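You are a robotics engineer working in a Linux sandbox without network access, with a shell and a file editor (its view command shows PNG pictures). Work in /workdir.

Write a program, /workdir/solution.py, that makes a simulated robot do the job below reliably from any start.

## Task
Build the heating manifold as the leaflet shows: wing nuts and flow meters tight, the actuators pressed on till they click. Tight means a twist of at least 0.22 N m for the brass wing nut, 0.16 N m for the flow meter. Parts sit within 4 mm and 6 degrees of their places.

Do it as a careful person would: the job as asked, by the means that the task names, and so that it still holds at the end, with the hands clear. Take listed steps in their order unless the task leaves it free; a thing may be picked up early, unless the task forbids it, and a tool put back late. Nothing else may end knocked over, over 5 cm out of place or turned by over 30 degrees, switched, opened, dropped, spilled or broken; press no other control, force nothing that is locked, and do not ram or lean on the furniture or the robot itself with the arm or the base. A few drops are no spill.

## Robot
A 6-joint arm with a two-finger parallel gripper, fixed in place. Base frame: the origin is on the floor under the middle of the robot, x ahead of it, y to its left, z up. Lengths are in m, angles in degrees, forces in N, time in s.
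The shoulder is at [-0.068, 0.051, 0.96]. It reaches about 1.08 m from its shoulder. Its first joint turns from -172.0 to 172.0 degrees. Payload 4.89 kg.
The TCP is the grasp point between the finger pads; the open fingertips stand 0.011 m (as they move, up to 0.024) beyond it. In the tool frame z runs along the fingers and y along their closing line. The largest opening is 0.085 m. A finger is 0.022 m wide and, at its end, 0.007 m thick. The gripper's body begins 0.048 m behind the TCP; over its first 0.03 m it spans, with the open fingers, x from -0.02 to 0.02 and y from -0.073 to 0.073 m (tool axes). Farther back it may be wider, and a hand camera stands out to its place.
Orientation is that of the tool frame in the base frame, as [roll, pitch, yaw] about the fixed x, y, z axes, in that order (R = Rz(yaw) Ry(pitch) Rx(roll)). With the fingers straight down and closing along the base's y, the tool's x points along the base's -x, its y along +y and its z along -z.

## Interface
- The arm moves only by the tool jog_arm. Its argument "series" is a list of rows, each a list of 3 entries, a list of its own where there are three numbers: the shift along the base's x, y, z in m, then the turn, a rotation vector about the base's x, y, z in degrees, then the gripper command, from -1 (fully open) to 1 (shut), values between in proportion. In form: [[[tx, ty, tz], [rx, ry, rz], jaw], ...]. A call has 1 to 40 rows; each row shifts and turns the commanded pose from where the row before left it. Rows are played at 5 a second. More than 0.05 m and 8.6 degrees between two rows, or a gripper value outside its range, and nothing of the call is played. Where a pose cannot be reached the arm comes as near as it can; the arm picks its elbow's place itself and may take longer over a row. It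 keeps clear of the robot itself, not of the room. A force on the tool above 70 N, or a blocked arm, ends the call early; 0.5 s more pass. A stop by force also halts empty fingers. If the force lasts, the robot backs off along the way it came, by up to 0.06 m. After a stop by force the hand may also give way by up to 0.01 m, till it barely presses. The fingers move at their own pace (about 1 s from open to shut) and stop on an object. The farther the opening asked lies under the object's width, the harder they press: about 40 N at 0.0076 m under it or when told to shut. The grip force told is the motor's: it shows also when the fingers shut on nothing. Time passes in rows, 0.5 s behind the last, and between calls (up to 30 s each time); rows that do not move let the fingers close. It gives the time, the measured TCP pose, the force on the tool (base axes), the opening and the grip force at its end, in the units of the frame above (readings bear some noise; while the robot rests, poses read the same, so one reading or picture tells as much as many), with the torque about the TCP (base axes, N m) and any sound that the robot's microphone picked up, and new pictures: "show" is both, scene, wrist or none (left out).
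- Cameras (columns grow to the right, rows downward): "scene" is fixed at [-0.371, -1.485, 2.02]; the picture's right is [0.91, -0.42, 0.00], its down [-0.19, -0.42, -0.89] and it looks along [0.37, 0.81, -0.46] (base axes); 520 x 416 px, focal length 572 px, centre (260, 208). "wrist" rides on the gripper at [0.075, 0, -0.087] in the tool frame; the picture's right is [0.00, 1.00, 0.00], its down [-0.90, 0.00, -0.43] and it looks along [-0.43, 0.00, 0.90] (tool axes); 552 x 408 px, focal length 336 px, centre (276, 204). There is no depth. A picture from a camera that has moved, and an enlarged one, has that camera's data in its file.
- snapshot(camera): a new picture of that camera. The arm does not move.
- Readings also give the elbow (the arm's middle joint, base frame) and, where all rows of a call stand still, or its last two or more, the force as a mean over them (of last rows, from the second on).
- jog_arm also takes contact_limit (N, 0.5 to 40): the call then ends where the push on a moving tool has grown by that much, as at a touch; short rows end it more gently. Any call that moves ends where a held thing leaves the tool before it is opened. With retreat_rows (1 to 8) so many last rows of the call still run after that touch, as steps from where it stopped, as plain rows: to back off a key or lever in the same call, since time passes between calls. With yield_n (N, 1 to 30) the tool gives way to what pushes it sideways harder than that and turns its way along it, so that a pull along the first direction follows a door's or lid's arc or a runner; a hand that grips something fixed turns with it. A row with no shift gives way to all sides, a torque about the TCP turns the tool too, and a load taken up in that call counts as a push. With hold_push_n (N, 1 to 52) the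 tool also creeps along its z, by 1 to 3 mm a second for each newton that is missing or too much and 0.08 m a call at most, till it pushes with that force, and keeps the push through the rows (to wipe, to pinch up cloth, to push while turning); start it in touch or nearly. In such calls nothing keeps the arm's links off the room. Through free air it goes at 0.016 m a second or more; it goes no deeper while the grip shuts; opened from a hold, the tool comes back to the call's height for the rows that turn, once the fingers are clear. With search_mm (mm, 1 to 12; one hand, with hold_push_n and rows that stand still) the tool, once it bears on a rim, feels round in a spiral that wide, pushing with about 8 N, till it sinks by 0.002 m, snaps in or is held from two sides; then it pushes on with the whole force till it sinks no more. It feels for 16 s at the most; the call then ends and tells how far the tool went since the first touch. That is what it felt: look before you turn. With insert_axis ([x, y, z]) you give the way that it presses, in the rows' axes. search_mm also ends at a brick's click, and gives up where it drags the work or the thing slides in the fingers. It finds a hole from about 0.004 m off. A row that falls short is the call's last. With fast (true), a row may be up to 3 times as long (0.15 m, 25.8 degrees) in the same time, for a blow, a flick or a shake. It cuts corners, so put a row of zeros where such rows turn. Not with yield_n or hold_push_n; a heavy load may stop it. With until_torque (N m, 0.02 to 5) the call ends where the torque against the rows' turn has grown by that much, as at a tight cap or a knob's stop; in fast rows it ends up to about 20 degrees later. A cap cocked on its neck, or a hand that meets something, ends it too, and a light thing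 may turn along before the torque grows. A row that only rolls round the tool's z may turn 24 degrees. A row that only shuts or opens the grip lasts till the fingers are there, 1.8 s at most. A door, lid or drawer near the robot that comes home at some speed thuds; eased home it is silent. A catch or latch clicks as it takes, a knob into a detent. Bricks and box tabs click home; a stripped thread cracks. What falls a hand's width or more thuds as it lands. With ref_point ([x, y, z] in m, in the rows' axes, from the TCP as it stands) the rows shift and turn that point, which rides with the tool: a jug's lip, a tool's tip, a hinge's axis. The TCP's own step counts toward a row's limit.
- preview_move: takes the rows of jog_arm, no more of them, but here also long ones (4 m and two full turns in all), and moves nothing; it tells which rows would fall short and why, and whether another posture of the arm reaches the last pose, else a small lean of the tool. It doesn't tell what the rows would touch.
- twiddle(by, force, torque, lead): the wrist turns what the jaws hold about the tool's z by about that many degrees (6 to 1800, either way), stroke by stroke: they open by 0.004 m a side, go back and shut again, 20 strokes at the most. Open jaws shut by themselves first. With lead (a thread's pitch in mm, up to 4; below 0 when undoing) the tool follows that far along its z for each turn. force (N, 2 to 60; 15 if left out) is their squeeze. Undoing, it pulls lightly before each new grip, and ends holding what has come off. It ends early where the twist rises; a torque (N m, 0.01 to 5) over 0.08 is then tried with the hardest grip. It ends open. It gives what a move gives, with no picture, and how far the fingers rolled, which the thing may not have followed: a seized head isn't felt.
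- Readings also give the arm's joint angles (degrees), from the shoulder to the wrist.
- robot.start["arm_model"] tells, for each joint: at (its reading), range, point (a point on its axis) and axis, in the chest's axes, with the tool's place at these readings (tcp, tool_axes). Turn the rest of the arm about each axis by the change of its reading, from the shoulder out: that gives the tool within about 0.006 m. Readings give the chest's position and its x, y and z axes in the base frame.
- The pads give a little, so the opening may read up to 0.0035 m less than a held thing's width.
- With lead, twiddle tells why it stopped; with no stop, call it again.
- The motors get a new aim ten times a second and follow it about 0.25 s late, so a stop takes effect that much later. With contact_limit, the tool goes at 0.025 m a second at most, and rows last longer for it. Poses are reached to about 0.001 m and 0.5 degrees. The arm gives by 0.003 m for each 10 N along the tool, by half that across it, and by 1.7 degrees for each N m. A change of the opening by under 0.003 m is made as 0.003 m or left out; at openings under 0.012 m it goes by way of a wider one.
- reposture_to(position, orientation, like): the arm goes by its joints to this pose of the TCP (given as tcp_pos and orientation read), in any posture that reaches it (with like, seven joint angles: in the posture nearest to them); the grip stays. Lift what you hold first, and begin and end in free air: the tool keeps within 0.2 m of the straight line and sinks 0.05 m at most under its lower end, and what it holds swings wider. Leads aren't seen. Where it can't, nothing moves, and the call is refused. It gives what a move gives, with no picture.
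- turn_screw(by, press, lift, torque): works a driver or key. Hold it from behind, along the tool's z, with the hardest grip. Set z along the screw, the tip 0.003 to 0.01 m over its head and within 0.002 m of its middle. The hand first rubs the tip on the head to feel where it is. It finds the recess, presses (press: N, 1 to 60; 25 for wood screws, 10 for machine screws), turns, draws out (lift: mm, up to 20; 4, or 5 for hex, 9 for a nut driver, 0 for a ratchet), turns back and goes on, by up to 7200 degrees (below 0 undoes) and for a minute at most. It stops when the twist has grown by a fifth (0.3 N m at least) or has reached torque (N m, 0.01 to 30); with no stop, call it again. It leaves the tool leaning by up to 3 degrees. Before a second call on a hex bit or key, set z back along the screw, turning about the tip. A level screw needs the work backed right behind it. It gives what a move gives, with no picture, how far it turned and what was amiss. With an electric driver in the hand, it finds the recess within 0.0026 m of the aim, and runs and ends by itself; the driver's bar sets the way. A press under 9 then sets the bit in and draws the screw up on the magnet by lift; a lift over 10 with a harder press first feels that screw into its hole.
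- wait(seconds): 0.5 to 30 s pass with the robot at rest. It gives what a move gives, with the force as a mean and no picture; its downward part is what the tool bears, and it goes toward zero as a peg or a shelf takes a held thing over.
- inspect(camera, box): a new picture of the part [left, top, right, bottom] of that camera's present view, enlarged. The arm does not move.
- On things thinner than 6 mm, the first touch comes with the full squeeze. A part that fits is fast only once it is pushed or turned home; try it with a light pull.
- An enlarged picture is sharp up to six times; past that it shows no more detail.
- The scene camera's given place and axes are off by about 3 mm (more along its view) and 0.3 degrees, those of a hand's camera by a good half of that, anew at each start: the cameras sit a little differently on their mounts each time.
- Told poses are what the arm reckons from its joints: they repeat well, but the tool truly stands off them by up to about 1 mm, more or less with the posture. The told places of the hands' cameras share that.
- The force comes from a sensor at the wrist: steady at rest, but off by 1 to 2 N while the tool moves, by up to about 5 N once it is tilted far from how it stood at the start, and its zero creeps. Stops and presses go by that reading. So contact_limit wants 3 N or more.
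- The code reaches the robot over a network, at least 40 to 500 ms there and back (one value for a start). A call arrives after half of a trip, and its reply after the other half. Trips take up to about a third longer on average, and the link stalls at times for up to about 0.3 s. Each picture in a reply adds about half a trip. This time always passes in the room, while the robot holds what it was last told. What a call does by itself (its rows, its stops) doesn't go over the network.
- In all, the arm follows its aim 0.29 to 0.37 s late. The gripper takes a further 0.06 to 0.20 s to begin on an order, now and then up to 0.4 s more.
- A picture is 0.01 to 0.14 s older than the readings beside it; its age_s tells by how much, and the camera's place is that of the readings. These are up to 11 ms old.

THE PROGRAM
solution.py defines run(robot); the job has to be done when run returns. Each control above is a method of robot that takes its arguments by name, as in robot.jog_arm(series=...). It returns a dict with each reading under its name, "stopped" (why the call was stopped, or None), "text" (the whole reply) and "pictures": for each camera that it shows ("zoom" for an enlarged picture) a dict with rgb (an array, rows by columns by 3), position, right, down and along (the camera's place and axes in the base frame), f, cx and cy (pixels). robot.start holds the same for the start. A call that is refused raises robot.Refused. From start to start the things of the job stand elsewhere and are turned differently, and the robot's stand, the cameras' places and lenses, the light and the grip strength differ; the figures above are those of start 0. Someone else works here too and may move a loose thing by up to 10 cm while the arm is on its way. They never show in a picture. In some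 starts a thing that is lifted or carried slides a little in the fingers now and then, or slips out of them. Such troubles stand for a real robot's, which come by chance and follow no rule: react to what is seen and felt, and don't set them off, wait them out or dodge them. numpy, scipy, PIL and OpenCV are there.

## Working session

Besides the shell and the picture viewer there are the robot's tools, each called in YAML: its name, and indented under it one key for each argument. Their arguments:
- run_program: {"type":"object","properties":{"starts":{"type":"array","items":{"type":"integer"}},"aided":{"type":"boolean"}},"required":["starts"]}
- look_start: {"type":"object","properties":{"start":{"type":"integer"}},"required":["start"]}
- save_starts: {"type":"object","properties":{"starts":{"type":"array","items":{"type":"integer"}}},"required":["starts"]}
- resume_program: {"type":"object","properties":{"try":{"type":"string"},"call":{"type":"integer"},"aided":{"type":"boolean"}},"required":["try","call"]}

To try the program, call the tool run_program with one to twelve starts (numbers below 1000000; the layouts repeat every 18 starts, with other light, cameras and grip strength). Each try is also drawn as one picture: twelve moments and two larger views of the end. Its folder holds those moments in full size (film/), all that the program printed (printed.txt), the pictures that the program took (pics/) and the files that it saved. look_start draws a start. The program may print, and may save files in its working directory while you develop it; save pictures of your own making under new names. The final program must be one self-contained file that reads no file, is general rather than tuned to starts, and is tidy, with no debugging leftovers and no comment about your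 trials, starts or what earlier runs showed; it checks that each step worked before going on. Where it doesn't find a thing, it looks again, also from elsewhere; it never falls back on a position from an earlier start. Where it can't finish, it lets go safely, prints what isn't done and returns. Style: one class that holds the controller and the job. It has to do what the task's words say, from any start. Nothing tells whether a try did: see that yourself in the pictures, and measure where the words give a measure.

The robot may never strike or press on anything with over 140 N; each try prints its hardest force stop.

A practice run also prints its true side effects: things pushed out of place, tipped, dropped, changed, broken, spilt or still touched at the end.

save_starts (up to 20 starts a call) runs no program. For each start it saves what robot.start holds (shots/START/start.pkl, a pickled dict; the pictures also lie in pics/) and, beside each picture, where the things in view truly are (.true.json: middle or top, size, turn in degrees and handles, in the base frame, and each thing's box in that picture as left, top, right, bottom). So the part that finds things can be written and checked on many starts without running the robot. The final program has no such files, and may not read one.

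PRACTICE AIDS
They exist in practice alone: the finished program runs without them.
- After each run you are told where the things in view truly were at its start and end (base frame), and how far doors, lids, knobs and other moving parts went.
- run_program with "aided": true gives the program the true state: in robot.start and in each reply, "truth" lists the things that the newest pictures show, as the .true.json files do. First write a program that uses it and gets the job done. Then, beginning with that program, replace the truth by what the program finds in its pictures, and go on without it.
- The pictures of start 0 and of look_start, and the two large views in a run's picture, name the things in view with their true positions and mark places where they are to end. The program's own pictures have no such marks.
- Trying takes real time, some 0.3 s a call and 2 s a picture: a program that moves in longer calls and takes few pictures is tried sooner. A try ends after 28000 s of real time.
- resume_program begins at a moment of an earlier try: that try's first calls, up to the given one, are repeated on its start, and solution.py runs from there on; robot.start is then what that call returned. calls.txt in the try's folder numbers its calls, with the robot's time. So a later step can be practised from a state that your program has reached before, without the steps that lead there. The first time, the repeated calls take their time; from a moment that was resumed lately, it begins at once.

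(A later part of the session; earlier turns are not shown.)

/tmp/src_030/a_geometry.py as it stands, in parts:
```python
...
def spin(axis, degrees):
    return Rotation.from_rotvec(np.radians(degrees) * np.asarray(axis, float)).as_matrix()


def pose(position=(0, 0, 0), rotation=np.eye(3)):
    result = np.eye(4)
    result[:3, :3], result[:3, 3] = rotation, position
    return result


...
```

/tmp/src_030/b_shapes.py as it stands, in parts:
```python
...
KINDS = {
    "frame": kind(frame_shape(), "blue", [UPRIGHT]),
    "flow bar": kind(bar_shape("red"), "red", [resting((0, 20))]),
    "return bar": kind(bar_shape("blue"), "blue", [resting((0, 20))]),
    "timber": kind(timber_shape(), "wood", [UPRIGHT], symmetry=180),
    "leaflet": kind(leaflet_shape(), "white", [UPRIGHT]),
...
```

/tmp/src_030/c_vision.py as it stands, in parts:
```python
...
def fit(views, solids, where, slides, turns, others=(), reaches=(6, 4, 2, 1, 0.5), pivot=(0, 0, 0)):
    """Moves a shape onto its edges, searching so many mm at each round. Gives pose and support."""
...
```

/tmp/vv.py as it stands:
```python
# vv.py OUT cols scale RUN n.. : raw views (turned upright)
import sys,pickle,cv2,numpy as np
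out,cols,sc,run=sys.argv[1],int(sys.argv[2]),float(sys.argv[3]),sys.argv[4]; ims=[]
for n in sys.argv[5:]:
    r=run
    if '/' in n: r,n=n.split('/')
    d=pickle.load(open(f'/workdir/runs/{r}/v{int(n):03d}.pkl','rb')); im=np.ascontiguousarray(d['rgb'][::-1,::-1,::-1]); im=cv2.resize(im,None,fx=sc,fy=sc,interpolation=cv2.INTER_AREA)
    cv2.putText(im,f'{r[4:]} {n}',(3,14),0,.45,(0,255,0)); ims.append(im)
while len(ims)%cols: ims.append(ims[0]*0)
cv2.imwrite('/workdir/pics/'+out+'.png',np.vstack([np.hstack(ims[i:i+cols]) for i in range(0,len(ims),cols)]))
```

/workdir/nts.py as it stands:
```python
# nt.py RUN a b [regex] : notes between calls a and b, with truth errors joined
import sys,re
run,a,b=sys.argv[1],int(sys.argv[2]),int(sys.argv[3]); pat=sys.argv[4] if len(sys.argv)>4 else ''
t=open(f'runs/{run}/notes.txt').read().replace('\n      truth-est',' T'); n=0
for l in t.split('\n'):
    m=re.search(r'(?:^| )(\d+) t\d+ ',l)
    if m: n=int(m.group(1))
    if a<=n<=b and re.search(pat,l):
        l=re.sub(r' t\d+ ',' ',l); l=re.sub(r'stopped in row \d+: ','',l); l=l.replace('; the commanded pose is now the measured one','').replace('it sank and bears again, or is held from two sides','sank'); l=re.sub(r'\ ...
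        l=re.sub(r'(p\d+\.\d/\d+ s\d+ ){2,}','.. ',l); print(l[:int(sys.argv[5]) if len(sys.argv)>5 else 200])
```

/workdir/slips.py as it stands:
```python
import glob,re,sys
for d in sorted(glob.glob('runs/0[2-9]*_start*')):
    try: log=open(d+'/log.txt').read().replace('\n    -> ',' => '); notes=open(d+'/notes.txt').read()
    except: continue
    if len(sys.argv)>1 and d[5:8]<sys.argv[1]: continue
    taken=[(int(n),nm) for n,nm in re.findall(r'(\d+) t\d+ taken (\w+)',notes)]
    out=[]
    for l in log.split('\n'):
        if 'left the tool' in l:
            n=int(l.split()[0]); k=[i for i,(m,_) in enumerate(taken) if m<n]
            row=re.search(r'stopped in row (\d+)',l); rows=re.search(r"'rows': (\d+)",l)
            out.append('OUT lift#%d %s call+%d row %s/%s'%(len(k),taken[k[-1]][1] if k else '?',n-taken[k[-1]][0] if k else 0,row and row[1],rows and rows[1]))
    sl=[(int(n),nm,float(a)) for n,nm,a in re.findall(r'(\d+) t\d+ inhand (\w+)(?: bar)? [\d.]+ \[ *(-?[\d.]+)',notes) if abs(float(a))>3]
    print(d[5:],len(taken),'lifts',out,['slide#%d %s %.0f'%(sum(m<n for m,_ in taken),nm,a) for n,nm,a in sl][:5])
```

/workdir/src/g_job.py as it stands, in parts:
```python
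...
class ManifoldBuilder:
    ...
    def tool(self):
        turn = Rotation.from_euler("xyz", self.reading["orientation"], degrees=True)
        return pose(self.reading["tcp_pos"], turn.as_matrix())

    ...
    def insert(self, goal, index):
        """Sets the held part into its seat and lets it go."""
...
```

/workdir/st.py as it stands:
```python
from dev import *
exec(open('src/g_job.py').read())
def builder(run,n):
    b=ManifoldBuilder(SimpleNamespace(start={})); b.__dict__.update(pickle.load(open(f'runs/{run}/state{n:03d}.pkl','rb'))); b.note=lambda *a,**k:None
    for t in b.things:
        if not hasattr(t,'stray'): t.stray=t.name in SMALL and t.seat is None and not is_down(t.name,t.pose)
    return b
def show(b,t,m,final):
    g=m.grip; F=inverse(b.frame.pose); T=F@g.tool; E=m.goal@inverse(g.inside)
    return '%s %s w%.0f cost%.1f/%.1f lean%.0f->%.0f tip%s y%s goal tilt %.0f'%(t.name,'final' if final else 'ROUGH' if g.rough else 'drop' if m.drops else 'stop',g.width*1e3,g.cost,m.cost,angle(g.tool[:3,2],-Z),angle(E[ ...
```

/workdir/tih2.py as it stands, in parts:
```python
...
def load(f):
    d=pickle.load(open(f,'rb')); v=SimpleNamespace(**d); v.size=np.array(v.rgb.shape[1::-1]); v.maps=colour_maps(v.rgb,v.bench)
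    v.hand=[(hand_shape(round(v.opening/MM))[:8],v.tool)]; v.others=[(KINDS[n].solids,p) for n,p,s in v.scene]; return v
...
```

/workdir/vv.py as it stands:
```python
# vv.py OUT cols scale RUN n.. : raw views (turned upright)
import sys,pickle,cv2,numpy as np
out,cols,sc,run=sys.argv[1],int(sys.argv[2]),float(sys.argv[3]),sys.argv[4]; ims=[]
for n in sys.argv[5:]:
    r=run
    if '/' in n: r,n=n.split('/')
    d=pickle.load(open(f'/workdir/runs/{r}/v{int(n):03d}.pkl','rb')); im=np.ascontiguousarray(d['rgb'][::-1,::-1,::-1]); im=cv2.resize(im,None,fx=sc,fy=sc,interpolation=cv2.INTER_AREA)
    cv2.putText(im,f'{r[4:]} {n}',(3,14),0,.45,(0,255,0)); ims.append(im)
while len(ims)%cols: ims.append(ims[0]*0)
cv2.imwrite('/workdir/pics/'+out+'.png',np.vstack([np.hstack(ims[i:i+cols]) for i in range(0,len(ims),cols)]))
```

View /workdir/pics/a.png

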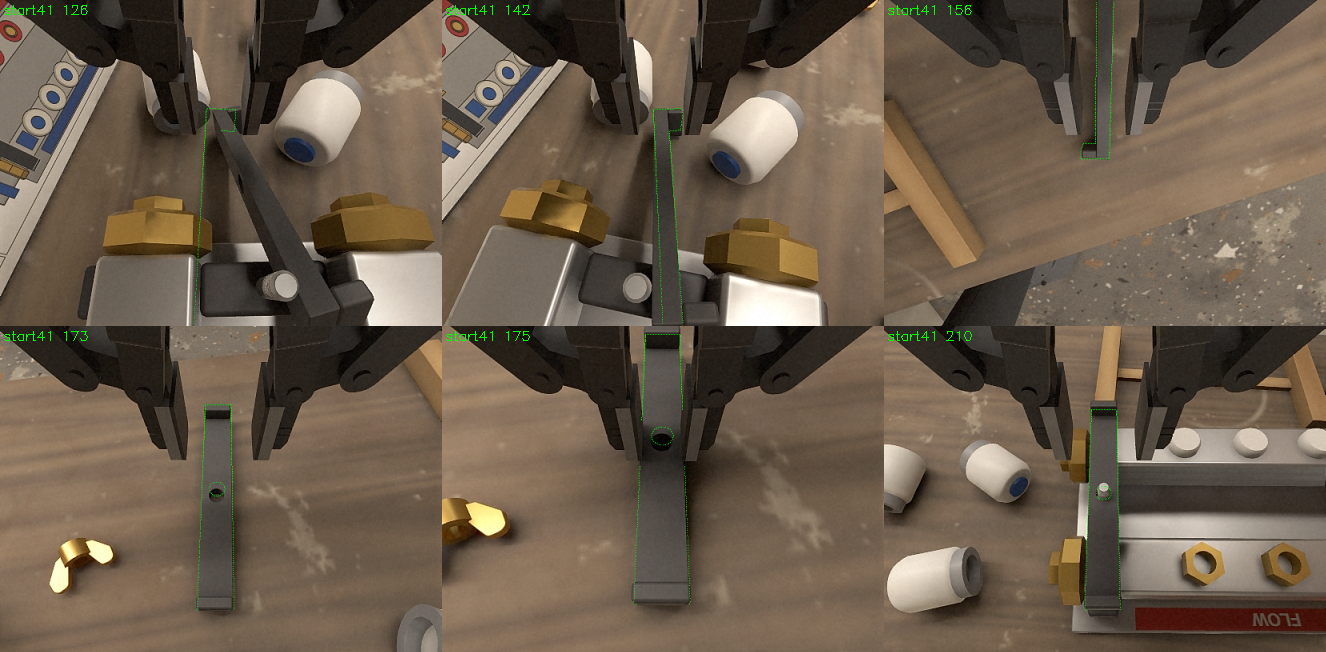

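```bash
cd /workdir && export OMP_NUM_THREADS=1 OPENBLAS_NUM_THREADS=1 && cat tih2.py | head -20; python3 slips.py 2>&1 | tail -40; cat > /tmp/t5.py <<'E'
import sys,re; sys.path.insert(0,'/workdir')
from st import *
from tih2 import load
for f in sorted(glob.glob('runs/0[23]*/notes.txt')):
    run=f.split('/')[1]
    if int(run[:3])<26: continue
    for m in re.finditer(r'(\d+) t\d+ hover clamp',open(f).read()):
        n=int(m.group(1))
        try: v=load(f'runs/{run}/v{n:03d}.pkl')
        except Exception as e: continue
        cl=[p for name,p,s in v.scene if name=='clamp' and s is None]
        p=min(cl,key=lambda p:np.linalg.norm(p[:3,3]-v.tool[:3,3]))
        if abs(p[2,2])<.9: continue
        others=[(KINDS[name].solids,q) for name,q,s in v.scene if q is not p]
        flip=p@pose(Z*.01)@pose(rotation=spin(Y,180))@pose(-Z*.01)
        a,b=(fit([v],KINDS['clamp'].solids,s,(10*X,10*Y),(15*Z,),others) for s in (p,flip))
        t=[q for q in v.truth or () if q['name']=='bar clamp']
        t=t and min(t,key=lambda q:np.linalg.norm(np.array(q['centre'])-p[:3,3]))
        print(run,n,'up' if p[2,2]>0 else 'DOWN','%.2f %.2f'%(a[1],b[1]),'<<<' if b[1]>a[1]-.1 else '',t and {k:t[k] for k in t if k in('tilt','size')})
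E
timeout 550 python3 /tmp/t5.py
```

```text
from dev import *
def load(f):
    d=pickle.load(open(f,'rb')); v=SimpleNamespace(**d); v.size=np.array(v.rgb.shape[1::-1]); v.maps=colour_maps(v.rgb,v.bench)
    v.hand=[(hand_shape(round(v.opening/MM))[:8],v.tool)]; v.others=[(KINDS[n].solids,p) for n,p,s in v.scene]; return v
def one(v,name,start,pinch,sig,others):
    axes=v.tool[:3,:3].T
    sight=unit(apply(v.tool@start,pinch)-v.pose[:3,3])
    w,s=fit([v],KINDS[name].solids,v.tool@start,(4*unit(np.cross(axes[1],sight)),axes[1]),(axes[1]*sig,) if sig>1 else (),others,(4,3,2,1,.5),pinch)
    return inverse(v.tool)@w,s
if __name__=='__main__':
  for run in sys.argv[1:]:
    fs=sorted(glob.glob(f'runs/{run}/v*.pkl')); H=[pickle.load(open(f,'rb'))['held'] for f in fs]; out=[]
    for i in range(1,len(fs)):
        if H[i] and not H[i-1]:
            name,inside,grip,down,_=H[i]; a,b=load(fs[i-1]),load(fs[i]); at=a.tool@grip.inside
            oa=[(s,p) for s,p in a.others if np.linalg.norm((p-at)[:3,3])>0.008]
            sight=unit(apply(grip.inside,grip.pinch)-(inverse(a.tool)@a.pose)[:3,3]); lat=unit(np.cross(Y,sight))
            p0=apply(grip.inside,grip.pinch); r=[]
            A,sa=one(a,name,grip.inside,grip.pinch,.3,oa); Bq,sb=one(b,name,A,grip.pinch,.3,b.others); C,sc=one(b,name,A,grip.pinch,6,b.others)
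            pa,pb=apply(A,grip.pinch),apply(Bq,grip.pinch)
023_start9 6 lifts ['OUT lift#6 nut call+1 row 2/2'] []
024_start4 0 lifts [] []
025_start4 0 lifts [] []
026_start0 22 lifts [] []
026_start10 21 lifts [] []
026_start14 14 lifts [] []
026_start16 21 lifts [] []
026_start4 24 lifts [] []
026_start9 5 lifts [] []
027_start14 0 lifts [] []
028_start14 1 lifts ['OUT lift#1 flow call+2 row 6/26'] []
028_start3 23 lifts [] []
028_start5 25 lifts ['OUT lift#7 nut call+2 row 5/29', 'OUT lift#12 meter call+1 row 2/2'] ['slide#18 ring -3', 'slide#25 actuator 4']
028_start6 20 lifts [] []
028_start7 20 lifts [] []
028_start9 22 lifts ['OUT lift#18 actuator call+2 row 15/27'] []
029_start1 13 lifts [] ['slide#7 clamp -3', 'slide#11 clamp 8']
029_start11 44 lifts [] ['slide#17 clamp 4']
029_start12 15 lifts [] []
029_start13 1 lifts [] ['slide#1 flow 9']
029_start15 25 lifts ['OUT lift#7 nut call+3 row 7/21', 'OUT lift#11 meter call+3 row 5/27'] []
029_start17 7 lifts [] []
029_start2 18 lifts [] ['slide#12 clamp 7']
029_start8 80 lifts [] ['slide#76 actuator -6', 'slide#76 actuator -6', 'slide#76 actuator -5']
030_start26 27 lifts ['OUT lift#20 actuator call+2 row 2/2', 'OUT lift#24 actuator call+3 row 10/23', 'OUT lift#26 actuator call+3 row 13/25'] []
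030_start27 26 lifts ['OUT lift#13 meter call+2 row 2/2', 'OUT lift#14 meter call+3 row 1/2', 'OUT lift#22 actuator call+3 row 9/21'] []
030_start29 28 lifts ['OUT lift#7 actuator call+3 row 33/33', 'OUT lift#9 actuator call+3 row 8/9', 'OUT lift#15 meter call+87 row 2/3', 'OUT lift#23 actuator call+3 row 1/29', 'OUT lift#23 actuator call+4 row 2/2', 'OUT lift#27 actuator call+3 row 8/25'] []
030_start30 19 lifts [] []
030_start31 18 lifts [] []
030_start32 22 lifts [] []
030_start33 28 lifts [] []
030_start35 23 lifts ['OUT lift#5 nut call+2 row 2/2'] []
031_start36 18 lifts ['OUT lift#7 nut call+7 row 4/4'] []
031_start37 4 lifts [] []
031_start38 19 lifts ['OUT lift#2 flow call+3 row 5/16', 'OUT lift#19 ring call+3 row 23/23'] []
031_start39 31 lifts ['OUT lift#6 nut call+3 row 9/37', 'OUT lift#10 nut call+7 row 4/4'] ['slide#3 return 9']
031_start40 27 lifts [] []
031_start41 32 lifts [] []
031_start42 9 lifts ['OUT lift#6 nut call+2 row 2/2', 'OUT lift#9 meter call+72 row 1/1'] []
031_start43 22 lifts [] []
026_start0 57 up 0.87 0.49  {'size': [0.02, 0.142, 0.02], 'tilt': 0}
026_start0 70 up 0.56 0.45  {'size': [0.02, 0.142, 0.02], 'tilt': 0}
026_start10 58 up 0.56 0.45  {'size': [0.02, 0.142, 0.02], 'tilt': 0}
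026_start10 69 up 0.58 0.48 <<< {'size': [0.02, 0.142, 0.02], 'tilt': 0}
026_start14 105 up 0.54 0.45 <<< {'size': [0.02, 0.142, 0.02], 'tilt': 0}
026_start14 117 up 0.51 0.45 <<< {'size': [0.02, 0.142, 0.02], 'tilt': 0}
026_start16 68 up 0.59 0.47  {'size': [0.02, 0.142, 0.02], 'tilt': 0}
026_start16 79 up 0.56 0.45  {'size': [0.02, 0.142, 0.02], 'tilt': 0}
026_start4 69 up 0.84 0.44  {'size': [0.02, 0.142, 0.02], 'tilt': 0}
026_start4 82 up 0.59 0.31  {'size': [0.02, 0.142, 0.02], 'tilt': 0}
026_start9 134 up 0.65 0.27  {'size': [0.02, 0.142, 0.02], 'tilt': 0}
026_start9 145 up 0.51 0.44 <<< {'size': [0.02, 0.142, 0.02], 'tilt': 0}
028_start3 58 up 0.57 0.47 <<< {'size': [0.02, 0.142, 0.02], 'tilt': 0}
028_start3 71 up 0.56 0.44  {'size': [0.02, 0.142, 0.02], 'tilt': 0}
028_start5 72 up 0.72 0.48  {'size': [0.02, 0.142, 0.02], 'tilt': 0}
028_start5 84 up 0.63 0.45  {'size': [0.02, 0.142, 0.02], 'tilt': 0}
028_start6 71 up 0.60 0.46  {'size': [0.02, 0.142, 0.02], 'tilt': 0}
028_start6 93 up 0.58 0.44  {'size': [0.02, 0.142, 0.02], 'tilt': 0}
028_start6 103 up 0.22 0.22 <<< {'size': [0.02, 0.142, 0.02], 'tilt': 0}
028_start6 325 up 0.63 0.43  {'size': [0.02, 0.142, 0.02], 'tilt': 0}
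028_start7 59 up 0.01 0.00 <<< {'size': [0.02, 0.142, 0.02], 'tilt': 0}
028_start7 68 up 0.68 0.45  {'size': [0.02, 0.142, 0.02], 'tilt': 0}
028_start7 81 up 0.60 0.47  {'size': [0.02, 0.142, 0.02], 'tilt': 0}
028_start7 93 up 0.78 0.46  {'size': [0.02, 0.142, 0.02], 'tilt': 0}
028_start9 136 up 0.53 0.31  {'size': [0.02, 0.142, 0.02], 'tilt': 0}
028_start9 167 up 0.52 0.45 <<< {'size': [0.02, 0.142, 0.02], 'tilt': 0}
029_start1 61 up 0.58 0.45  {'size': [0.02, 0.142, 0.02], 'tilt': 0}
029_start1 76 up 0.38 0.42 <<< {'size': [0.02, 0.142, 0.02], 'tilt': 0}
029_start1 113 up 0.11 0.11 <<< {'size': [0.02, 0.142, 0.02], 'tilt': 0}
029_start1 122 up 0.48 0.27  {'size': [0.02, 0.142, 0.02], 'tilt': 0}
029_start1 134 up 0.51 0.41 <<< {'size': [0.02, 0.142, 0.02], 'tilt': 0}
029_start1 241 up 0.21 0.14 <<< {'size': [0.02, 0.142, 0.02], 'tilt': 90}
029_start11 62 up 0.51 0.43 <<< {'size': [0.02, 0.142, 0.02], 'tilt': 0}
029_start11 77 up 0.36 0.40 <<< {'size': [0.02, 0.142, 0.02], 'tilt': 0}
029_start11 93 up 0.55 0.44  {'size': [0.02, 0.142, 0.02], 'tilt': 0}
029_start11 514 up 0.43 0.39 <<< {'size': [0.02, 0.142, 0.02], 'tilt': 90}
029_start12 66 up 0.57 0.44  {'size': [0.02, 0.142, 0.02], 'tilt': 0}
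029_start12 81 up 0.52 0.40  {'size': [0.02, 0.142, 0.02], 'tilt': 0}
029_start15 61 up 0.64 0.47  {'size': [0.02, 0.142, 0.02], 'tilt': 0}
029_start15 76 up 0.42 0.34 <<< {'size': [0.02, 0.142, 0.02], 'tilt': 0}
029_start17 61 up 0.61 0.44  {'size': [0.02, 0.142, 0.02], 'tilt': 0}
029_start17 135 up 0.57 0.44  {'size': [0.02, 0.142, 0.02], 'tilt': 0}
029_start17 386 up 0.53 0.42  {'size': [0.02, 0.142, 0.02], 'tilt': 0}
029_start17 614 up 0.56 0.44  {'size': [0.02, 0.142, 0.02], 'tilt': 0}
029_start17 847 up 0.58 0.45  {'size': [0.02, 0.142, 0.02], 'tilt': 0}
029_start2 92 up 0.53 0.42  {'size': [0.02, 0.142, 0.02], 'tilt': 0}
029_start2 106 up 0.76 0.46  {'size': [0.02, 0.142, 0.02], 'tilt': 180}
029_start2 108 up 0.77 0.39  {'size': [0.02, 0.142, 0.02], 'tilt': 180}
029_start2 120 up 0.66 0.55  []
029_start2 122 up 0.76 0.64  []
029_start2 149 up 0.58 0.20  {'size': [0.02, 0.142, 0.02], 'tilt': 0}
029_start2 188 DOWN 0.50 0.63 <<< []
029_start2 206 up 0.60 0.49  {'size': [0.02, 0.142, 0.02], 'tilt': 180}
029_start2 208 up 0.51 0.48 <<< {'size': [0.02, 0.142, 0.02], 'tilt': 180}
029_start8 60 up 0.59 0.43  {'size': [0.02, 0.142, 0.02], 'tilt': 0}
029_start8 74 up 0.50 0.38  {'size': [0.02, 0.142, 0.02], 'tilt': 0}
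030_start26 86 up 0.82 0.49  {'size': [0.02, 0.142, 0.02], 'tilt': 0}
030_start26 100 up 0.59 0.44  {'size': [0.02, 0.142, 0.02], 'tilt': 0}
030_start27 64 up 0.47 0.43 <<< {'size': [0.02, 0.142, 0.02], 'tilt': 0}
030_start27 79 up 0.53 0.44 <<< {'size': [0.02, 0.142, 0.02], 'tilt': 0}
030_start29 61 up 0.60 0.44  {'size': [0.02, 0.142, 0.02], 'tilt': 0}
030_start29 76 up 0.51 0.40  {'size': [0.02, 0.142, 0.02], 'tilt': 0}
030_start30 61 up 0.56 0.44  {'size': [0.02, 0.142, 0.02], 'tilt': 0}
030_start30 77 up 0.59 0.44  {'size': [0.02, 0.142, 0.02], 'tilt': 0}
030_start31 70 up 0.57 0.48 <<< {'size': [0.02, 0.142, 0.02], 'tilt': 0}
030_start31 87 up 0.70 0.48  {'size': [0.02, 0.142, 0.02], 'tilt': 0}
030_start32 61 up 0.84 0.45  {'size': [0.02, 0.142, 0.02], 'tilt': 0}
030_start32 76 up 0.56 0.46  {'size': [0.02, 0.142, 0.02], 'tilt': 0}
030_start33 61 up 0.65 0.43  {'size': [0.02, 0.142, 0.02], 'tilt': 0}
030_start33 75 up 0.52 0.43 <<< {'size': [0.02, 0.142, 0.02], 'tilt': 0}
030_start35 62 up 0.85 0.48  {'size': [0.02, 0.142, 0.02], 'tilt': 0}
030_start35 82 up 0.55 0.44  {'size': [0.02, 0.142, 0.02], 'tilt': 0}
031_start36 60 up 0.57 0.39  {'size': [0.02, 0.142, 0.02], 'tilt': 0}
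031_start36 74 up 0.57 0.44  {'size': [0.02, 0.142, 0.02], 'tilt': 0}
031_start38 91 up 0.55 0.43  {'size': [0.02, 0.142, 0.02], 'tilt': 0}
031_start38 105 up 0.46 0.18  {'size': [0.02, 0.142, 0.02], 'tilt': 0}
031_start38 117 up 0.59 0.44  {'size': [0.02, 0.142, 0.02], 'tilt': 0}
031_start39 75 up 0.58 0.46  {'size': [0.02, 0.142, 0.02], 'tilt': 0}
031_start39 90 up 0.60 0.46  {'size': [0.02, 0.142, 0.02], 'tilt': 0}
031_start40 85 up 0.66 0.42  {'size': [0.02, 0.142, 0.02], 'tilt': 0}
031_start40 99 up 0.55 0.44  {'size': [0.02, 0.142, 0.02], 'tilt': 0}
031_start40 114 up 0.39 0.37 <<< {'size': [0.02, 0.142, 0.02], 'tilt': 3}
031_start41 84 up 0.64 0.46  {'size': [0.02, 0.142, 0.02], 'tilt': 0}
031_start41 97 up 0.63 0.47  {'size': [0.02, 0.142, 0.02], 'tilt': 0}
031_start41 112 up 0.53 0.36  {'size': [0.02, 0.142, 0.02], 'tilt': 0}
031_start41 173 up 0.54 0.56 <<< []
031_start42 78 up 0.58 0.48  {'size': [0.02, 0.142, 0.02], 'tilt': 0}
031_start42 94 up 0.63 0.44  {'size': [0.02, 0.142, 0.02], 'tilt': 0}
031_start42 107 up 0.57 0.45  {'size': [0.02, 0.142, 0.02], 'tilt': 0}
031_start42 180 DOWN 0.39 0.39 <<< {'size': [0.02, 0.142, 0.02], 'tilt': 0}
031_start42 182 DOWN 0.37 0.34 <<< {'size': [0.02, 0.142, 0.02], 'tilt': 0}
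031_start42 184 DOWN 0.39 0.38 <<< {'size': [0.02, 0.142, 0.02], 'tilt': 0}
031_start42 186 DOWN 0.38 0.37 <<< {'size': [0.02, 0.142, 0.02], 'tilt': 0}
031_start42 188 DOWN 0.38 0.36 <<< {'size': [0.02, 0.142, 0.02], 'tilt': 0}
031_start42 190 DOWN 0.36 0.36 <<< {'size': [0.02, 0.142, 0.02], 'tilt': 0}
031_start42 192 DOWN 0.40 0.39 <<< {'size': [0.02, 0.142, 0.02], 'tilt': 0}
031_start42 201 DOWN 0.36 0.34 <<< {'size': [0.02, 0.142, 0.02], 'tilt': 0}
031_start42 203 DOWN 0.37 0.37 <<< {'size': [0.02, 0.142, 0.02], 'tilt': 0}
031_start42 205 DOWN 0.35 0.35 <<< {'size': [0.02, 0.142, 0.02], 'tilt': 0}
031_start42 207 DOWN 0.39 0.37 <<< {'size': [0.02, 0.142, 0.02], 'tilt': 0}
031_start42 232 up 0.06 0.00 <<< {'size': [0.02, 0.142, 0.02], 'tilt': 0}
031_start42 234 up 0.37 0.46 <<< {'size': [0.02, 0.142, 0.02], 'tilt': 0}
031_start42 236 up 0.38 0.42 <<< {'size': [0.02, 0.142, 0.02], 'tilt': 0}
031_start42 238 up 0.31 0.43 <<< {'size': [0.02, 0.142, 0.02], 'tilt': 0}
031_start42 240 up 0.35 0.46 <<< {'size': [0.02, 0.142, 0.02], 'tilt': 0}
031_start42 242 up 0.37 0.48 <<< {'size': [0.02, 0.142, 0.02], 'tilt': 0}
031_start42 244 up 0.34 0.40 <<< {'size': [0.02, 0.142, 0.02], 'tilt': 0}
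031_start43 75 up 0.56 0.43  {'size': [0.02, 0.142, 0.02], 'tilt': 0}
031_start43 105 up 0.61 0.44  {'size': [0.02, 0.142, 0.02], 'tilt': 0}
```

```bash
cd /workdir && for r in runs/02[6-9]* runs/03*; do echo -n "$(basename $r): "; grep -o "[0-9]* t[0-9]* found clamp 0\.[4-9][0-9]" $r/notes.txt | awk '{printf "%s:%s ",$1,$5}' | sed 's/[0-9]*:0\.4[0-9] //g'; echo; done; python3 nts.py 031_start42 90 260 | grep -v "found clamp 0.[234]" | cut -c1-170 | head -70
```

```text
026_start0: 30:0.87 30:0.76 
026_start10: 30:0.86 30:0.85 
026_start14: 34:0.88 34:0.86 
026_start16: 30:0.87 30:0.85 
026_start4: 30:0.87 30:0.78 
026_start9: 38:0.79 38:0.73 
027_start14: 
028_start14: 34:0.89 34:0.87 34:0.51 34:0.50 
028_start3: 30:0.88 30:0.78 
028_start5: 30:0.82 30:0.80 
028_start6: 30:0.82 30:0.80 323:0.64 
028_start7: 30:0.83 30:0.76 66:0.85 
028_start9: 38:0.80 38:0.73 
029_start1: 30:0.89 30:0.66 111:0.56 120:0.82 120:0.50 146:0.71 174:0.75 190:0.75 206:0.74 222:0.74 239:0.69 316:0.55 
029_start11: 30:0.79 30:0.75 91:0.83 105:0.68 122:0.66 139:0.70 151:0.69 167:0.64 184:0.71 200:0.72 216:0.71 233:0.73 251:0.70 268:0.69 285:0.70 321:0.68 338:0.71 367:0.63 383:0.72 399:0.72 416:0.74 448:0.71 470:0.69 491:0.71 512:0.65 871:0.64 
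029_start12: 34:0.79 34:0.77 34:0.51 
029_start13: 34:0.91 34:0.87 
029_start15: 30:0.85 30:0.76 
029_start17: 30:0.88 30:0.82 81:0.50 125:0.50 133:0.52 384:0.82 612:0.84 845:0.85 
029_start2: 34:0.82 34:0.80 104:0.78 161:0.75 204:0.76 
029_start8: 30:0.88 30:0.73 30:0.58 
030_start26: 34:0.87 34:0.72 
030_start27: 34:0.85 34:0.77 34:0.54 
030_start29: 30:0.82 30:0.79 
030_start30: 30:0.77 30:0.77 
030_start31: 38:0.88 38:0.86 
030_start32: 30:0.87 30:0.83 
030_start33: 30:0.83 30:0.77 
030_start35: 30:0.87 30:0.79 
031_start36: 30:0.85 30:0.67 
031_start37: 30:0.89 30:0.88 
031_start38: 34:0.81 34:0.79 34:0.50 
031_start39: 30:0.87 30:0.79 
031_start40: 30:0.85 30:0.76 30:0.51 30:0.50 97:0.58 97:0.50 
031_start41: 30:0.79 30:0.78 95:0.77 124:0.57 138:0.58 171:0.67 
031_start42: 34:0.82 34:0.78 105:0.70 157:0.50 178:0.52 218:0.54 230:0.54 376:0.51 475:0.51 517:0.54 517:0.50 
031_start43: 30:0.88 30:0.75 
92 confirm clamp 1.00 0.9998036 0.28 T clamp [0.5 -0.3 -1.5]
92 plan clamp 1 clamp final 0 0.00
94 hover clamp 0.63 1.00 1.0 [1.4 0.3 0. ] -0.35 T clamp [-1.3 -0. -0. ]
98 TROUBLE the fingers missed the clamp
101 base 0.67 [0.4 -0.4 -0. ] -0.01 T frame [1.1 -1.8 0.2]
stock actuator 0.45 0.9242099 | stock actuator 0.56 0.87125486 | stock actuator 0.61 0.90616125 | stock actuator 0.57 0.8270724 | stock nut 0.51 0.7941827 | stock nut 0.5
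105 plan clamp 1 clamp final 0 0.30
107 hover clamp 0.57 1.00 0.99982256 [0.5 1. 0. ] -0.12 T clamp [-1. -0.5 -0. ]
109 taken clamp 0.50 [-0.2 0.2 0.5] T clamp [-1. -0.5 -0. ]
112 DROP clamp 28/30 [135. 0. 112.7]
112 TROUBLE dropped
115 base 0.64 [0.1 -0.4 -0. ] -0.14 T frame [0.7 -1.5 0.2]
157 found clamp 0.50 [292.5 382.1]
157 plan clamp 1 clamp STOPOVER 45 13.91
159 hover clamp 0.46 1.00 0.45295888 [-1.7 3.3 0. ] -0.90 T clamp [154.1 252.7 59.3]
163 TROUBLE the fingers missed the clamp
166 base 0.63 [-0.3 0. -0. ] -0.03 T frame [0.6 -1. 0.2]
178 found clamp 0.52 [56.5 989.1]
178 plan clamp 1 clamp STOPOVER 30 2.95
180 hover clamp 0.42 1.00 0.8040536 [-9. -9.7 0. ] 0.00 T clamp [397.5 -341.5 59.1]
180 plan clamp 1 clamp STOPOVER 22 1.98
182 hover clamp 0.38 1.00 0.74888957 [7.3 7.2 0. ] 0.17 T clamp [390.2 -348.6 59.1]
182 plan clamp 1 clamp STOPOVER 30 2.95
184 hover clamp 0.42 1.00 0.7673459 [-3.6 -3.4 0. ] -0.15 T clamp [393.7 -345.3 59.1]
184 plan clamp 1 clamp STOPOVER 30 2.95
186 hover clamp 0.40 1.00 0.80134565 [-8.6 -8.3 0. ] -0.08 T clamp [402.3 -336.9 59.1]
186 plan clamp 1 clamp STOPOVER 22 1.98
188 hover clamp 0.38 1.00 0.75367373 [6.6 6.1 0. ] 0.25 T clamp [395.7 -343. 59.1]
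188 plan clamp 1 clamp STOPOVER 22 1.98
190 hover clamp 0.37 1.00 0.7467384 [6.6 7.1 0. ] -0.04 T clamp [389.1 -350.1 59.1]
190 plan clamp 1 clamp STOPOVER 30 2.95
192 hover clamp 0.42 1.00 0.80685353 [-8.6 -9. 0. ] 0.03 T clamp [397.7 -341.1 59.1]
192 TROUBLE no clamp got to its seat
195 base 0.61 [-0.1 -0.1 -0. ] -0.03 T frame [0.9 -1.1 0.2]
stock ring 0.76 1.0 | stock ring 0.72 0.9882939 | stock clamp 0.47 0.9791324 | 199 plan clamp 1 clamp STOPOVER 22 1.98
201 hover clamp 0.37 1.00 0.7472894 [4.3 6.6 0. ] 0.72 T clamp [393.7 -345.3 59.1]
201 plan clamp 1 clamp STOPOVER 30 2.95
203 hover clamp 0.39 1.00 0.7948878 [-8.4 -7.9 0. ] -0.10 T clamp [402.1 -337.4 59.1]
203 plan clamp 1 clamp STOPOVER 22 1.98
205 hover clamp 0.35 1.00 0.72921294 [6.1 6.2 0. ] 0.07 T clamp [396. -343.6 59.1]
205 plan clamp 1 clamp STOPOVER 22 1.98
207 hover clamp 0.39 1.00 0.68797106 [1. 0.9 0. ] -0.04 T clamp [394.9 -344.4 59.1]
211 TROUBLE the fingers missed the clamp
214 base 0.62 [0.1 0.2 -0. ] -0.01 T frame [0.9 -1. 0.2]
stock ring 0.77 1.0 | stock ring 0.72 0.99783844 | 218 found clamp 0.54 [17.3 942.9]
230 found clamp 0.54 [153.3 1070.3]
230 plan clamp 1 clamp STOPOVER 52 5.34
232 hover clamp 0.39 1.00 0.93359756 [-12.8 1. 0. ] 0.12 T clamp [304.6 -433.3 59. ]
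232 plan clamp 1 clamp STOPOVER 36 13.21
234 hover clamp 0.38 1.00 0.9098637 [0. -4.2 0. ] 0.27 T clamp [304.5 -429.1 59. ]
234 plan clamp 1 clamp STOPOVER 45 4.30
236 hover clamp 0.40 1.00 0.92064226 [1.8 7.6 0. ] -0.47 T clamp [302.7 -436.7 59. ]
236 plan clamp 1 clamp STOPOVER 30 13.52
238 hover clamp 0.41 1.00 0.9026824 [5.7 0.5 0. ] 0.47 T clamp [297. -437.2 59. ]
238 plan clamp 1 clamp STOPOVER 30 13.52
240 hover clamp 0.36 1.00 0.9237085 [5.2 4.9 0. ] 0.17 T clamp [291.8 -442.1 59. ]
240 plan clamp 1 clamp STOPOVER 30 13.52
242 hover clamp 0.40 1.00 0.8773698 [4.4 4.3 0. ] 0.30 T clamp [287.4 -446.4 59. ]
242 plan clamp 1 clamp STOPOVER 36 14.07
244 hover clamp 0.34 1.00 0.96670884 [-0.3 -0.7 0. ] -0.27 T clamp [287.7 -445.7 59. ]
248 TROUBLE the fingers missed the clamp
248 GAVEUP clamp the fingers missed the clamp
249 plan nut 0 nut final 45 3.28
251 hover nut 0.78 1.00 0.9850857 [0.4 0.2 -0.1] 0.18 T nut [-0.1 -0. -0.3]
253 taken nut 0.60 [-0.1 0. 0. ] T nut [0.2 0.2 -0.3]
255 TROUBLE the nut has left the hand
258 base 0.64 [-0.3 0.4 -0. ] 0.03 T frame [0.8 -1.1 0.2]
```

```bash
cd /workdir && export OMP_NUM_THREADS=1 OPENBLAS_NUM_THREADS=1 && sed -n '/112 t.* DROP/,/157 t.* plan/p' runs/031_start42/notes.txt | sed 's/stock [a-z]* [0-9.]* [0-9.]* | //g' | grep -v "found clamp" | cut -c1-200; ls runs/031_start42/v1[1-5]*; python3 vv.py a 3 0.8 031_start42 115 117 119 121 123 125
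```

```text
112 t256 DROP clamp 28/30 [135.    0.  112.7]
112 t256 TROUBLE dropped
115 t260 base 0.64 [ 0.1 -0.4 -0. ] -0.14
      truth-est frame [ 0.7 -1.5  0.2]
157 t364 plan clamp 1 clamp STOPOVER 45 13.91
runs/031_start42/v115.pkl
runs/031_start42/v117.pkl
runs/031_start42/v119.pkl
runs/031_start42/v121.pkl
runs/031_start42/v123.pkl
runs/031_start42/v125.pkl
runs/031_start42/v127.pkl
runs/031_start42/v129.pkl
runs/031_start42/v131.pkl
runs/031_start42/v133.pkl
runs/031_start42/v135.pkl
runs/031_start42/v137.pkl
runs/031_start42/v139.pkl
runs/031_start42/v141.pkl
runs/031_start42/v143.pkl
runs/031_start42/v145.pkl
runs/031_start42/v147.pkl
runs/031_start42/v149.pkl
runs/031_start42/v151.pkl
runs/031_start42/v153.pkl
runs/031_start42/v155.pkl
runs/031_start42/v157.pkl
runs/031_start42/v159.pkl
```

View /workdir/pics/a.png

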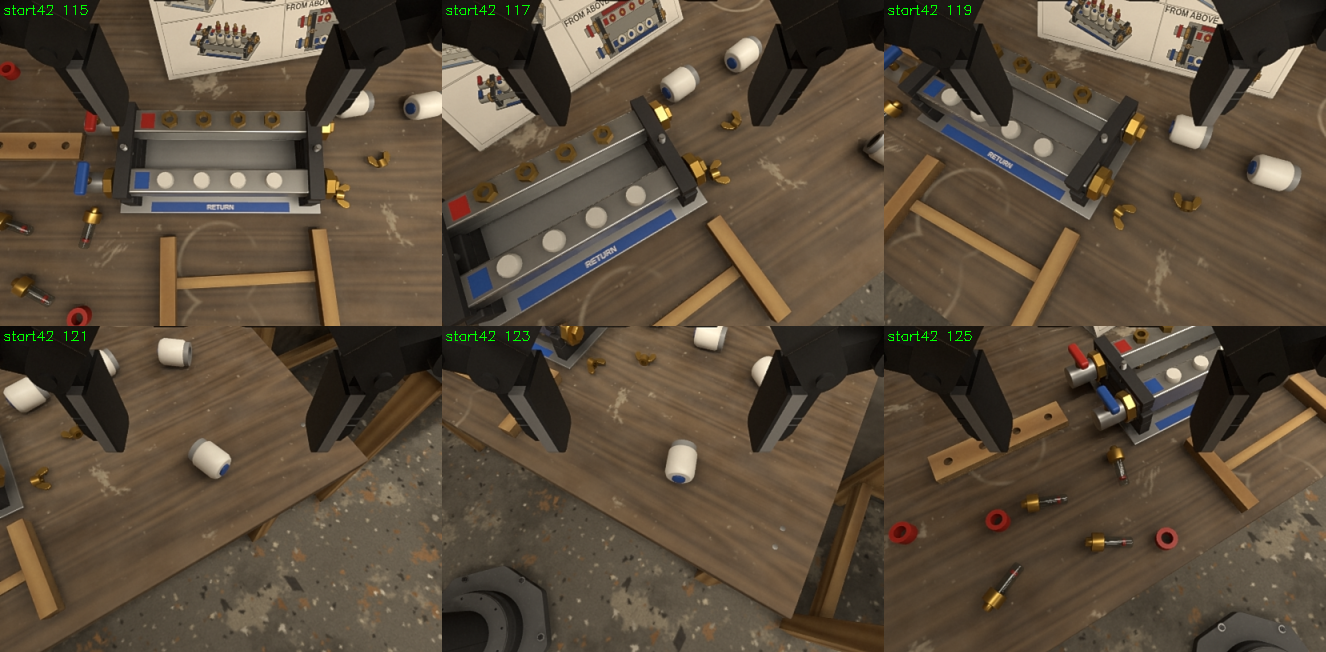

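```bash
cd /workdir && export OMP_NUM_THREADS=1 OPENBLAS_NUM_THREADS=1 && python3 nts.py 031_start37 50 200 | sed 's/stock [a-z]* [0-9.]* [0-9.]* | //g' | cut -c1-200; python3 nts.py 031_start36 545 640 | sed 's/stock [a-z]* [0-9.]* [0-9.]* | //g' | cut -c1-200 | head -20;  python3 nts.py 031_start38 565 660 | sed 's/stock [a-z]* [0-9.]* [0-9.]* | //g' | cut -c1-200 | head -20; ls runs/031_start3[678]/o*png | tr '\n' ' ' | sed 's/runs.031_start//g' | cut -c1-3000
```

```text
54 seat? flow bar 0 0.06 0.11397056 [0.1 1.5 
54 stray? flow bar 0.47 [612.4 550.6 796.6]
64 STRAY flow bar 0.50 115 [-15.5 48.6 55.9] T
64 plan flow bar 0 flow bar STOPOVER 39 13.13
69 TROUBLE the fingers met something by the flow bar
72 base 0.48 [-0.2 0.2 -0. ] -0.01 T frame [0.1 -0.3 0.2]
86 seat? flow bar 0 0.05 0.13830526 [
86 stray? flow bar 0.50 [612.7 551. 795.7]
96 STRAY flow bar 0.53 110 [-14.6 49.6
96 plan flow bar 0 flow bar STOPOVER 21 12.86
100 taken flow bar 0.19 [1.1 0.7 0. ] T flow bar [0.1 0.1 0.1]
104 inhand flow bar 0.16 [-0.5 -0.4 -0. ] T flow bar [-0.1 -1.1 -0. ]
107 put flow bar -6.03
stock return bar 0.82 1.0 | 113 found flow bar 0.65 [434. 364.]
113 plan flow bar 0 flow bar final 0 0.00
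117 taken flow bar 0.23 [-0.4 0.6 0. ] T flow bar [-0.2 -0.2 -0.2]
121 inhand flow bar 0.32 [0.8 -0.6 -0. ] T flow bar [-0.6 -0.2 -5.5]
121 base 0.65 [0.1 -0.6 -0. ] 0.12 T frame [0.2 -0.5 0.2]
-0.3,0.2:4.0 125 in flow bar
128 true_up flow bar 0.60 [0.8 0.3 0. ] T flow bar [-0.9 0.5 -0.7]
128 plan return bar 0 return bar final 0 0.00
132 taken return bar 0.33 [0.2 0.4 0. ] T return bar [-0.1 0.7 -0.3]
135 DROP return bar 6/9 [-17. -45. 152.2]
135 TROUBLE dropped
138 base 0.59 [0.1 0.3 -0. ] 0.08 T frame [0.1 0.2 0.2]
sto
152 found actuator 0.28 [743.1 326.7]
156 found actuator 0.74 [743.1 326.6]
156 found meter 0.40 [425.9 787.9]
160 found meter 0.62 [426.3 787.3]
160 seat? return bar 0 0.09 0.39840975 [-1.2 -0.1 0. ]
160 stray? return bar 0.66 [546.2 485. 798.8]
stock ac
170 found actuator 0.32 [630. 204.9]
170 found actuator 0.27 [406.1 265.7]
174 found actuator 0.65 [629.5 205.1]
174 STRAY return bar 0.68 50 [-16.7 -44.2 58.3] T return bar [-0.2 -0.1 -0.8]
174 TROUBLE no return bar can be taken
177 base 0.72 [-0.1 0.2 -0. ] 0.00 T frame [0. -0.1 0.2]
stock actuator 0.70 0
184 base 0.72 [-0.2 0. -0. ] -0.06 T frame [0.1 -0.3 0.2]
188 TROUBLE no retur
191 base 0.68 [0.2 0.1 -0. ] 0.05 T frame [0.3 -0.4 0.2]
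195 TROUBLE
195 GAVEUP return bar no return bar can be taken
Traceback (most recent call last):
 File "solution.py", line 2197, in run
 try: b.build(); print('DONE')
 ~~~~~~~^^
 File "solution.py", line 2102, in build
 self.persist([name], functools.partial(self.install, name, index))
 ~~~~~~~~~~~~^^^^^^^^^^^^^^^^^^^^^^^^^^^^^^^^^^^^^^^^^^^^^^^^^^^^^^
 File "solution.py", line 2185, in persist
 try: super().persist(names,action)
 ~~~~~~~~~~~~~~~^^^^^^^^^^^^^^
 File "solution.py", line 2083, in persist
 action()
 ~~~~~~^^
 File "solution.py", line 2032, in install
 thing, move, final = self.plan(name, index)
 ~~~~~~~~~^^^^^^^^^^^^^
 File "solution.py", line 1670, in plan
 return *(self.plan_roughly(name, things) or self.plan_room(name, things)), False
 ~~~~~~~~~~~~~~^^^^^^^^^^^^^^
 File "solution.py", line 1697, in plan_room
 raise Trouble(f"no {name} can be taken")
<run_path>.Trouble: no return bar can be taken

546 hover ring 0.73 1.00 0.9994874 [0.4 0.6 0. ] 0.38 T ring [0.5 -0.4 -0.5]
548 taken ring 0.74 [0.4 0.3 -0. ] T ring [0.5 0.4 0.5]
551 DROP ring 23/28 [-82. 7.2 155.7]
551 TROUBLE dropped
554 base 0.61 [-0.7 0.2 -0. ] -0.07 T frame [0.3 -0.4 0.7]
568 seat? ring 0 0.03 0.068463445 [-2.5 -4.2 0. ]
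568 seat? ring 1 0.02 0.041225143 [1.4 -7.9 0. ]
568 seat? ring 2 0.00 0.27495223 [0. -0. 0.]
568 seat? ring 3 0.00 0.27469087 [0. 0. 0.]
568 stray? ring 0.80 [496.9 767.5 761.9]
578 STRAY ring 0.79 90 [-116.4 25.7 22.4] T ring [1. -0.4 -1.4]
578 TROUBLE no ring can be taken
581 base 0.65 [-0.1 0.1 -0. ] -0.06 T frame [1. -0.6 0.7]
585 found actuator 0.35 [702.3 441.4]
589 found actuator 0.62 [701.7 443. ]
589 TROUBLE no ring can be taken
592 base 0.68 [0.1 0. -0. ] 0.01 T frame [1.2 -0.7 0.7]
596 TROUBLE no ring can be taken
599 base 0.66 [-0. 0. -0.] 0.05 T frame [1.1 -0.8 0.7]
603 TROUBLE no ring can be taken
566 hover ring 0.64 1.00 0.86334 [-1.6 -1.1 0. ] -3.23 T ring [-0.2 -0. -0.5]
568 taken ring 0.74 [-0.4 -0.5 0. ] T ring [-0.4 0.1 0.5]
571 TROUBLE the arm the held thing left the tool
574 base 0.61 [0.4 0.2 -0. ] -0.00 T frame [-0.3 -1.2 -0.1]
578 found ring 0.68 [293.7 671.9]
578 TROUBLE no ring can be taken
581 base 0.60 [0.2 -0.2 -0. ] -0.00 T frame [-0.7 -1.4 -0.1]
585 TROUBLE no ring can be taken
588 base 0.59 [-0.2 0.1 -0. ] 0.03 T frame [-0.9 -1.2 -0.1]
592 TROUBLE no ring can be taken
595 base 0.61 [-0.2 -0. -0. ] -0.01 T frame [-0.7 -1.3 -0.1]
599 TROUBLE no ring can be taken
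599 GAVEUP ring no ring can be taken
600 TROUBLE no ring can be taken
603 base 0.59 [0. 0.1 -0. ] -0.04 T frame [-0.4 -1.3 -0.1]
607 TROUBLE no ring can be taken
610 base 0.60 [0.1 0. -0. ] 0.03 T frame [-0.4 -1.4 -0.1]
614 TROUBLE no ring can be taken
617 base 0.59 [-0.2 -0.4 -0. ] -0.01 T frame [-0.5 -1.4 -0.1]
621 TROUBLE no ring can be taken
36/o034.png 36/o038.png 36/o044.png 36/o048.png 36/o052.png 36/o058.png 36/o060.png 36/o062.png 36/o066.png 36/o072.png 36/o074.png 36/o076.png 36/o080.png 36/o086.png 36/o088.png 36/o090.png 36/o095.png 36/o107.png 36/o143.png 36/o145.png 36/o157.png 36/o159.png 36/o162.png 36/o166.png 36/o178.png 36/o180.png 36/o184.png 36/o195.png 36/o236.png 36/o238.png 36/o264.png 36/o266.png 36/o270.png 36/o282.png 36/o299.png 36/o301.png 36/o305.png 36/o319.png 36/o349.png 36/o351.png 36/o355.png 36/o362.png 36/o364.png 36/o370.png 36/o397.png 36/o399.png 36/o403.png 36/o416.png 36/o446.png 36/o448.png 36/o482.png 36/o484.png 36/o486.png 36/o490.png 36/o496.png 36/o498.png 36/o502.png 36/o515.png 36/o546.png 36/o548.png 36/o578.png 37/o034.png 37/o064.png 37/o096.png 37/o100.png 37/o104.png 37/o117.png 37/o121.png 37/o128.png 37/o132.png 37/o170.png 38/o036.png 38/o038.png 38/o042.png 38/o050.png 38/o064.png 38/o068.png 38/o075.png 38/o079.png 38/o083.png 38/o089.png 38/o091.png 38/o093.png 38/o097.png 38/o103.png 38/o105.png 38/o107.png 38/o111.png 38/o117.png 38/o119.png 38/o123.png 38/o130.png 38/o132.png 38/o134.png 38/o138.png 38/o155.png 38/o192.png 38/o194.png 38/o216.png 38/o251.png 38/o253.png 38/o283.png 38/o300.png 38/o302.png 38/o306.png 38/o319.png 38/o338.png 38/o340.png 38/o344.png 38/o356.png 38/o385.png 38/o387.png 38/o391.png 38/o405.png 38/o435.png 38/o437.png 38/o439.png 38/o443.png 38/o450.png 38/o452.png 38/o456.png 38/o469.png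 38/o501.png 38/o503.png 38/o515.png 38/o517.png 38/o521.png 38/o530.png 38/o532.png 38/o534.png 38/o564.png 38/o566.png 38/o568.png 
```

```bash
cd /workdir && python3 vv.py a 3 0.8 031_start37/162 031_start37/164 031_start37/166 031_start37/170 031_start36/572 031_start36/576 031_start38/576 2>&1 | tail -1;  python3 vv.py a 3 0.8 031_start37 164 166 170 031_start36/572 031_start36/576 031_start38/576
```

```text
(no output)
```

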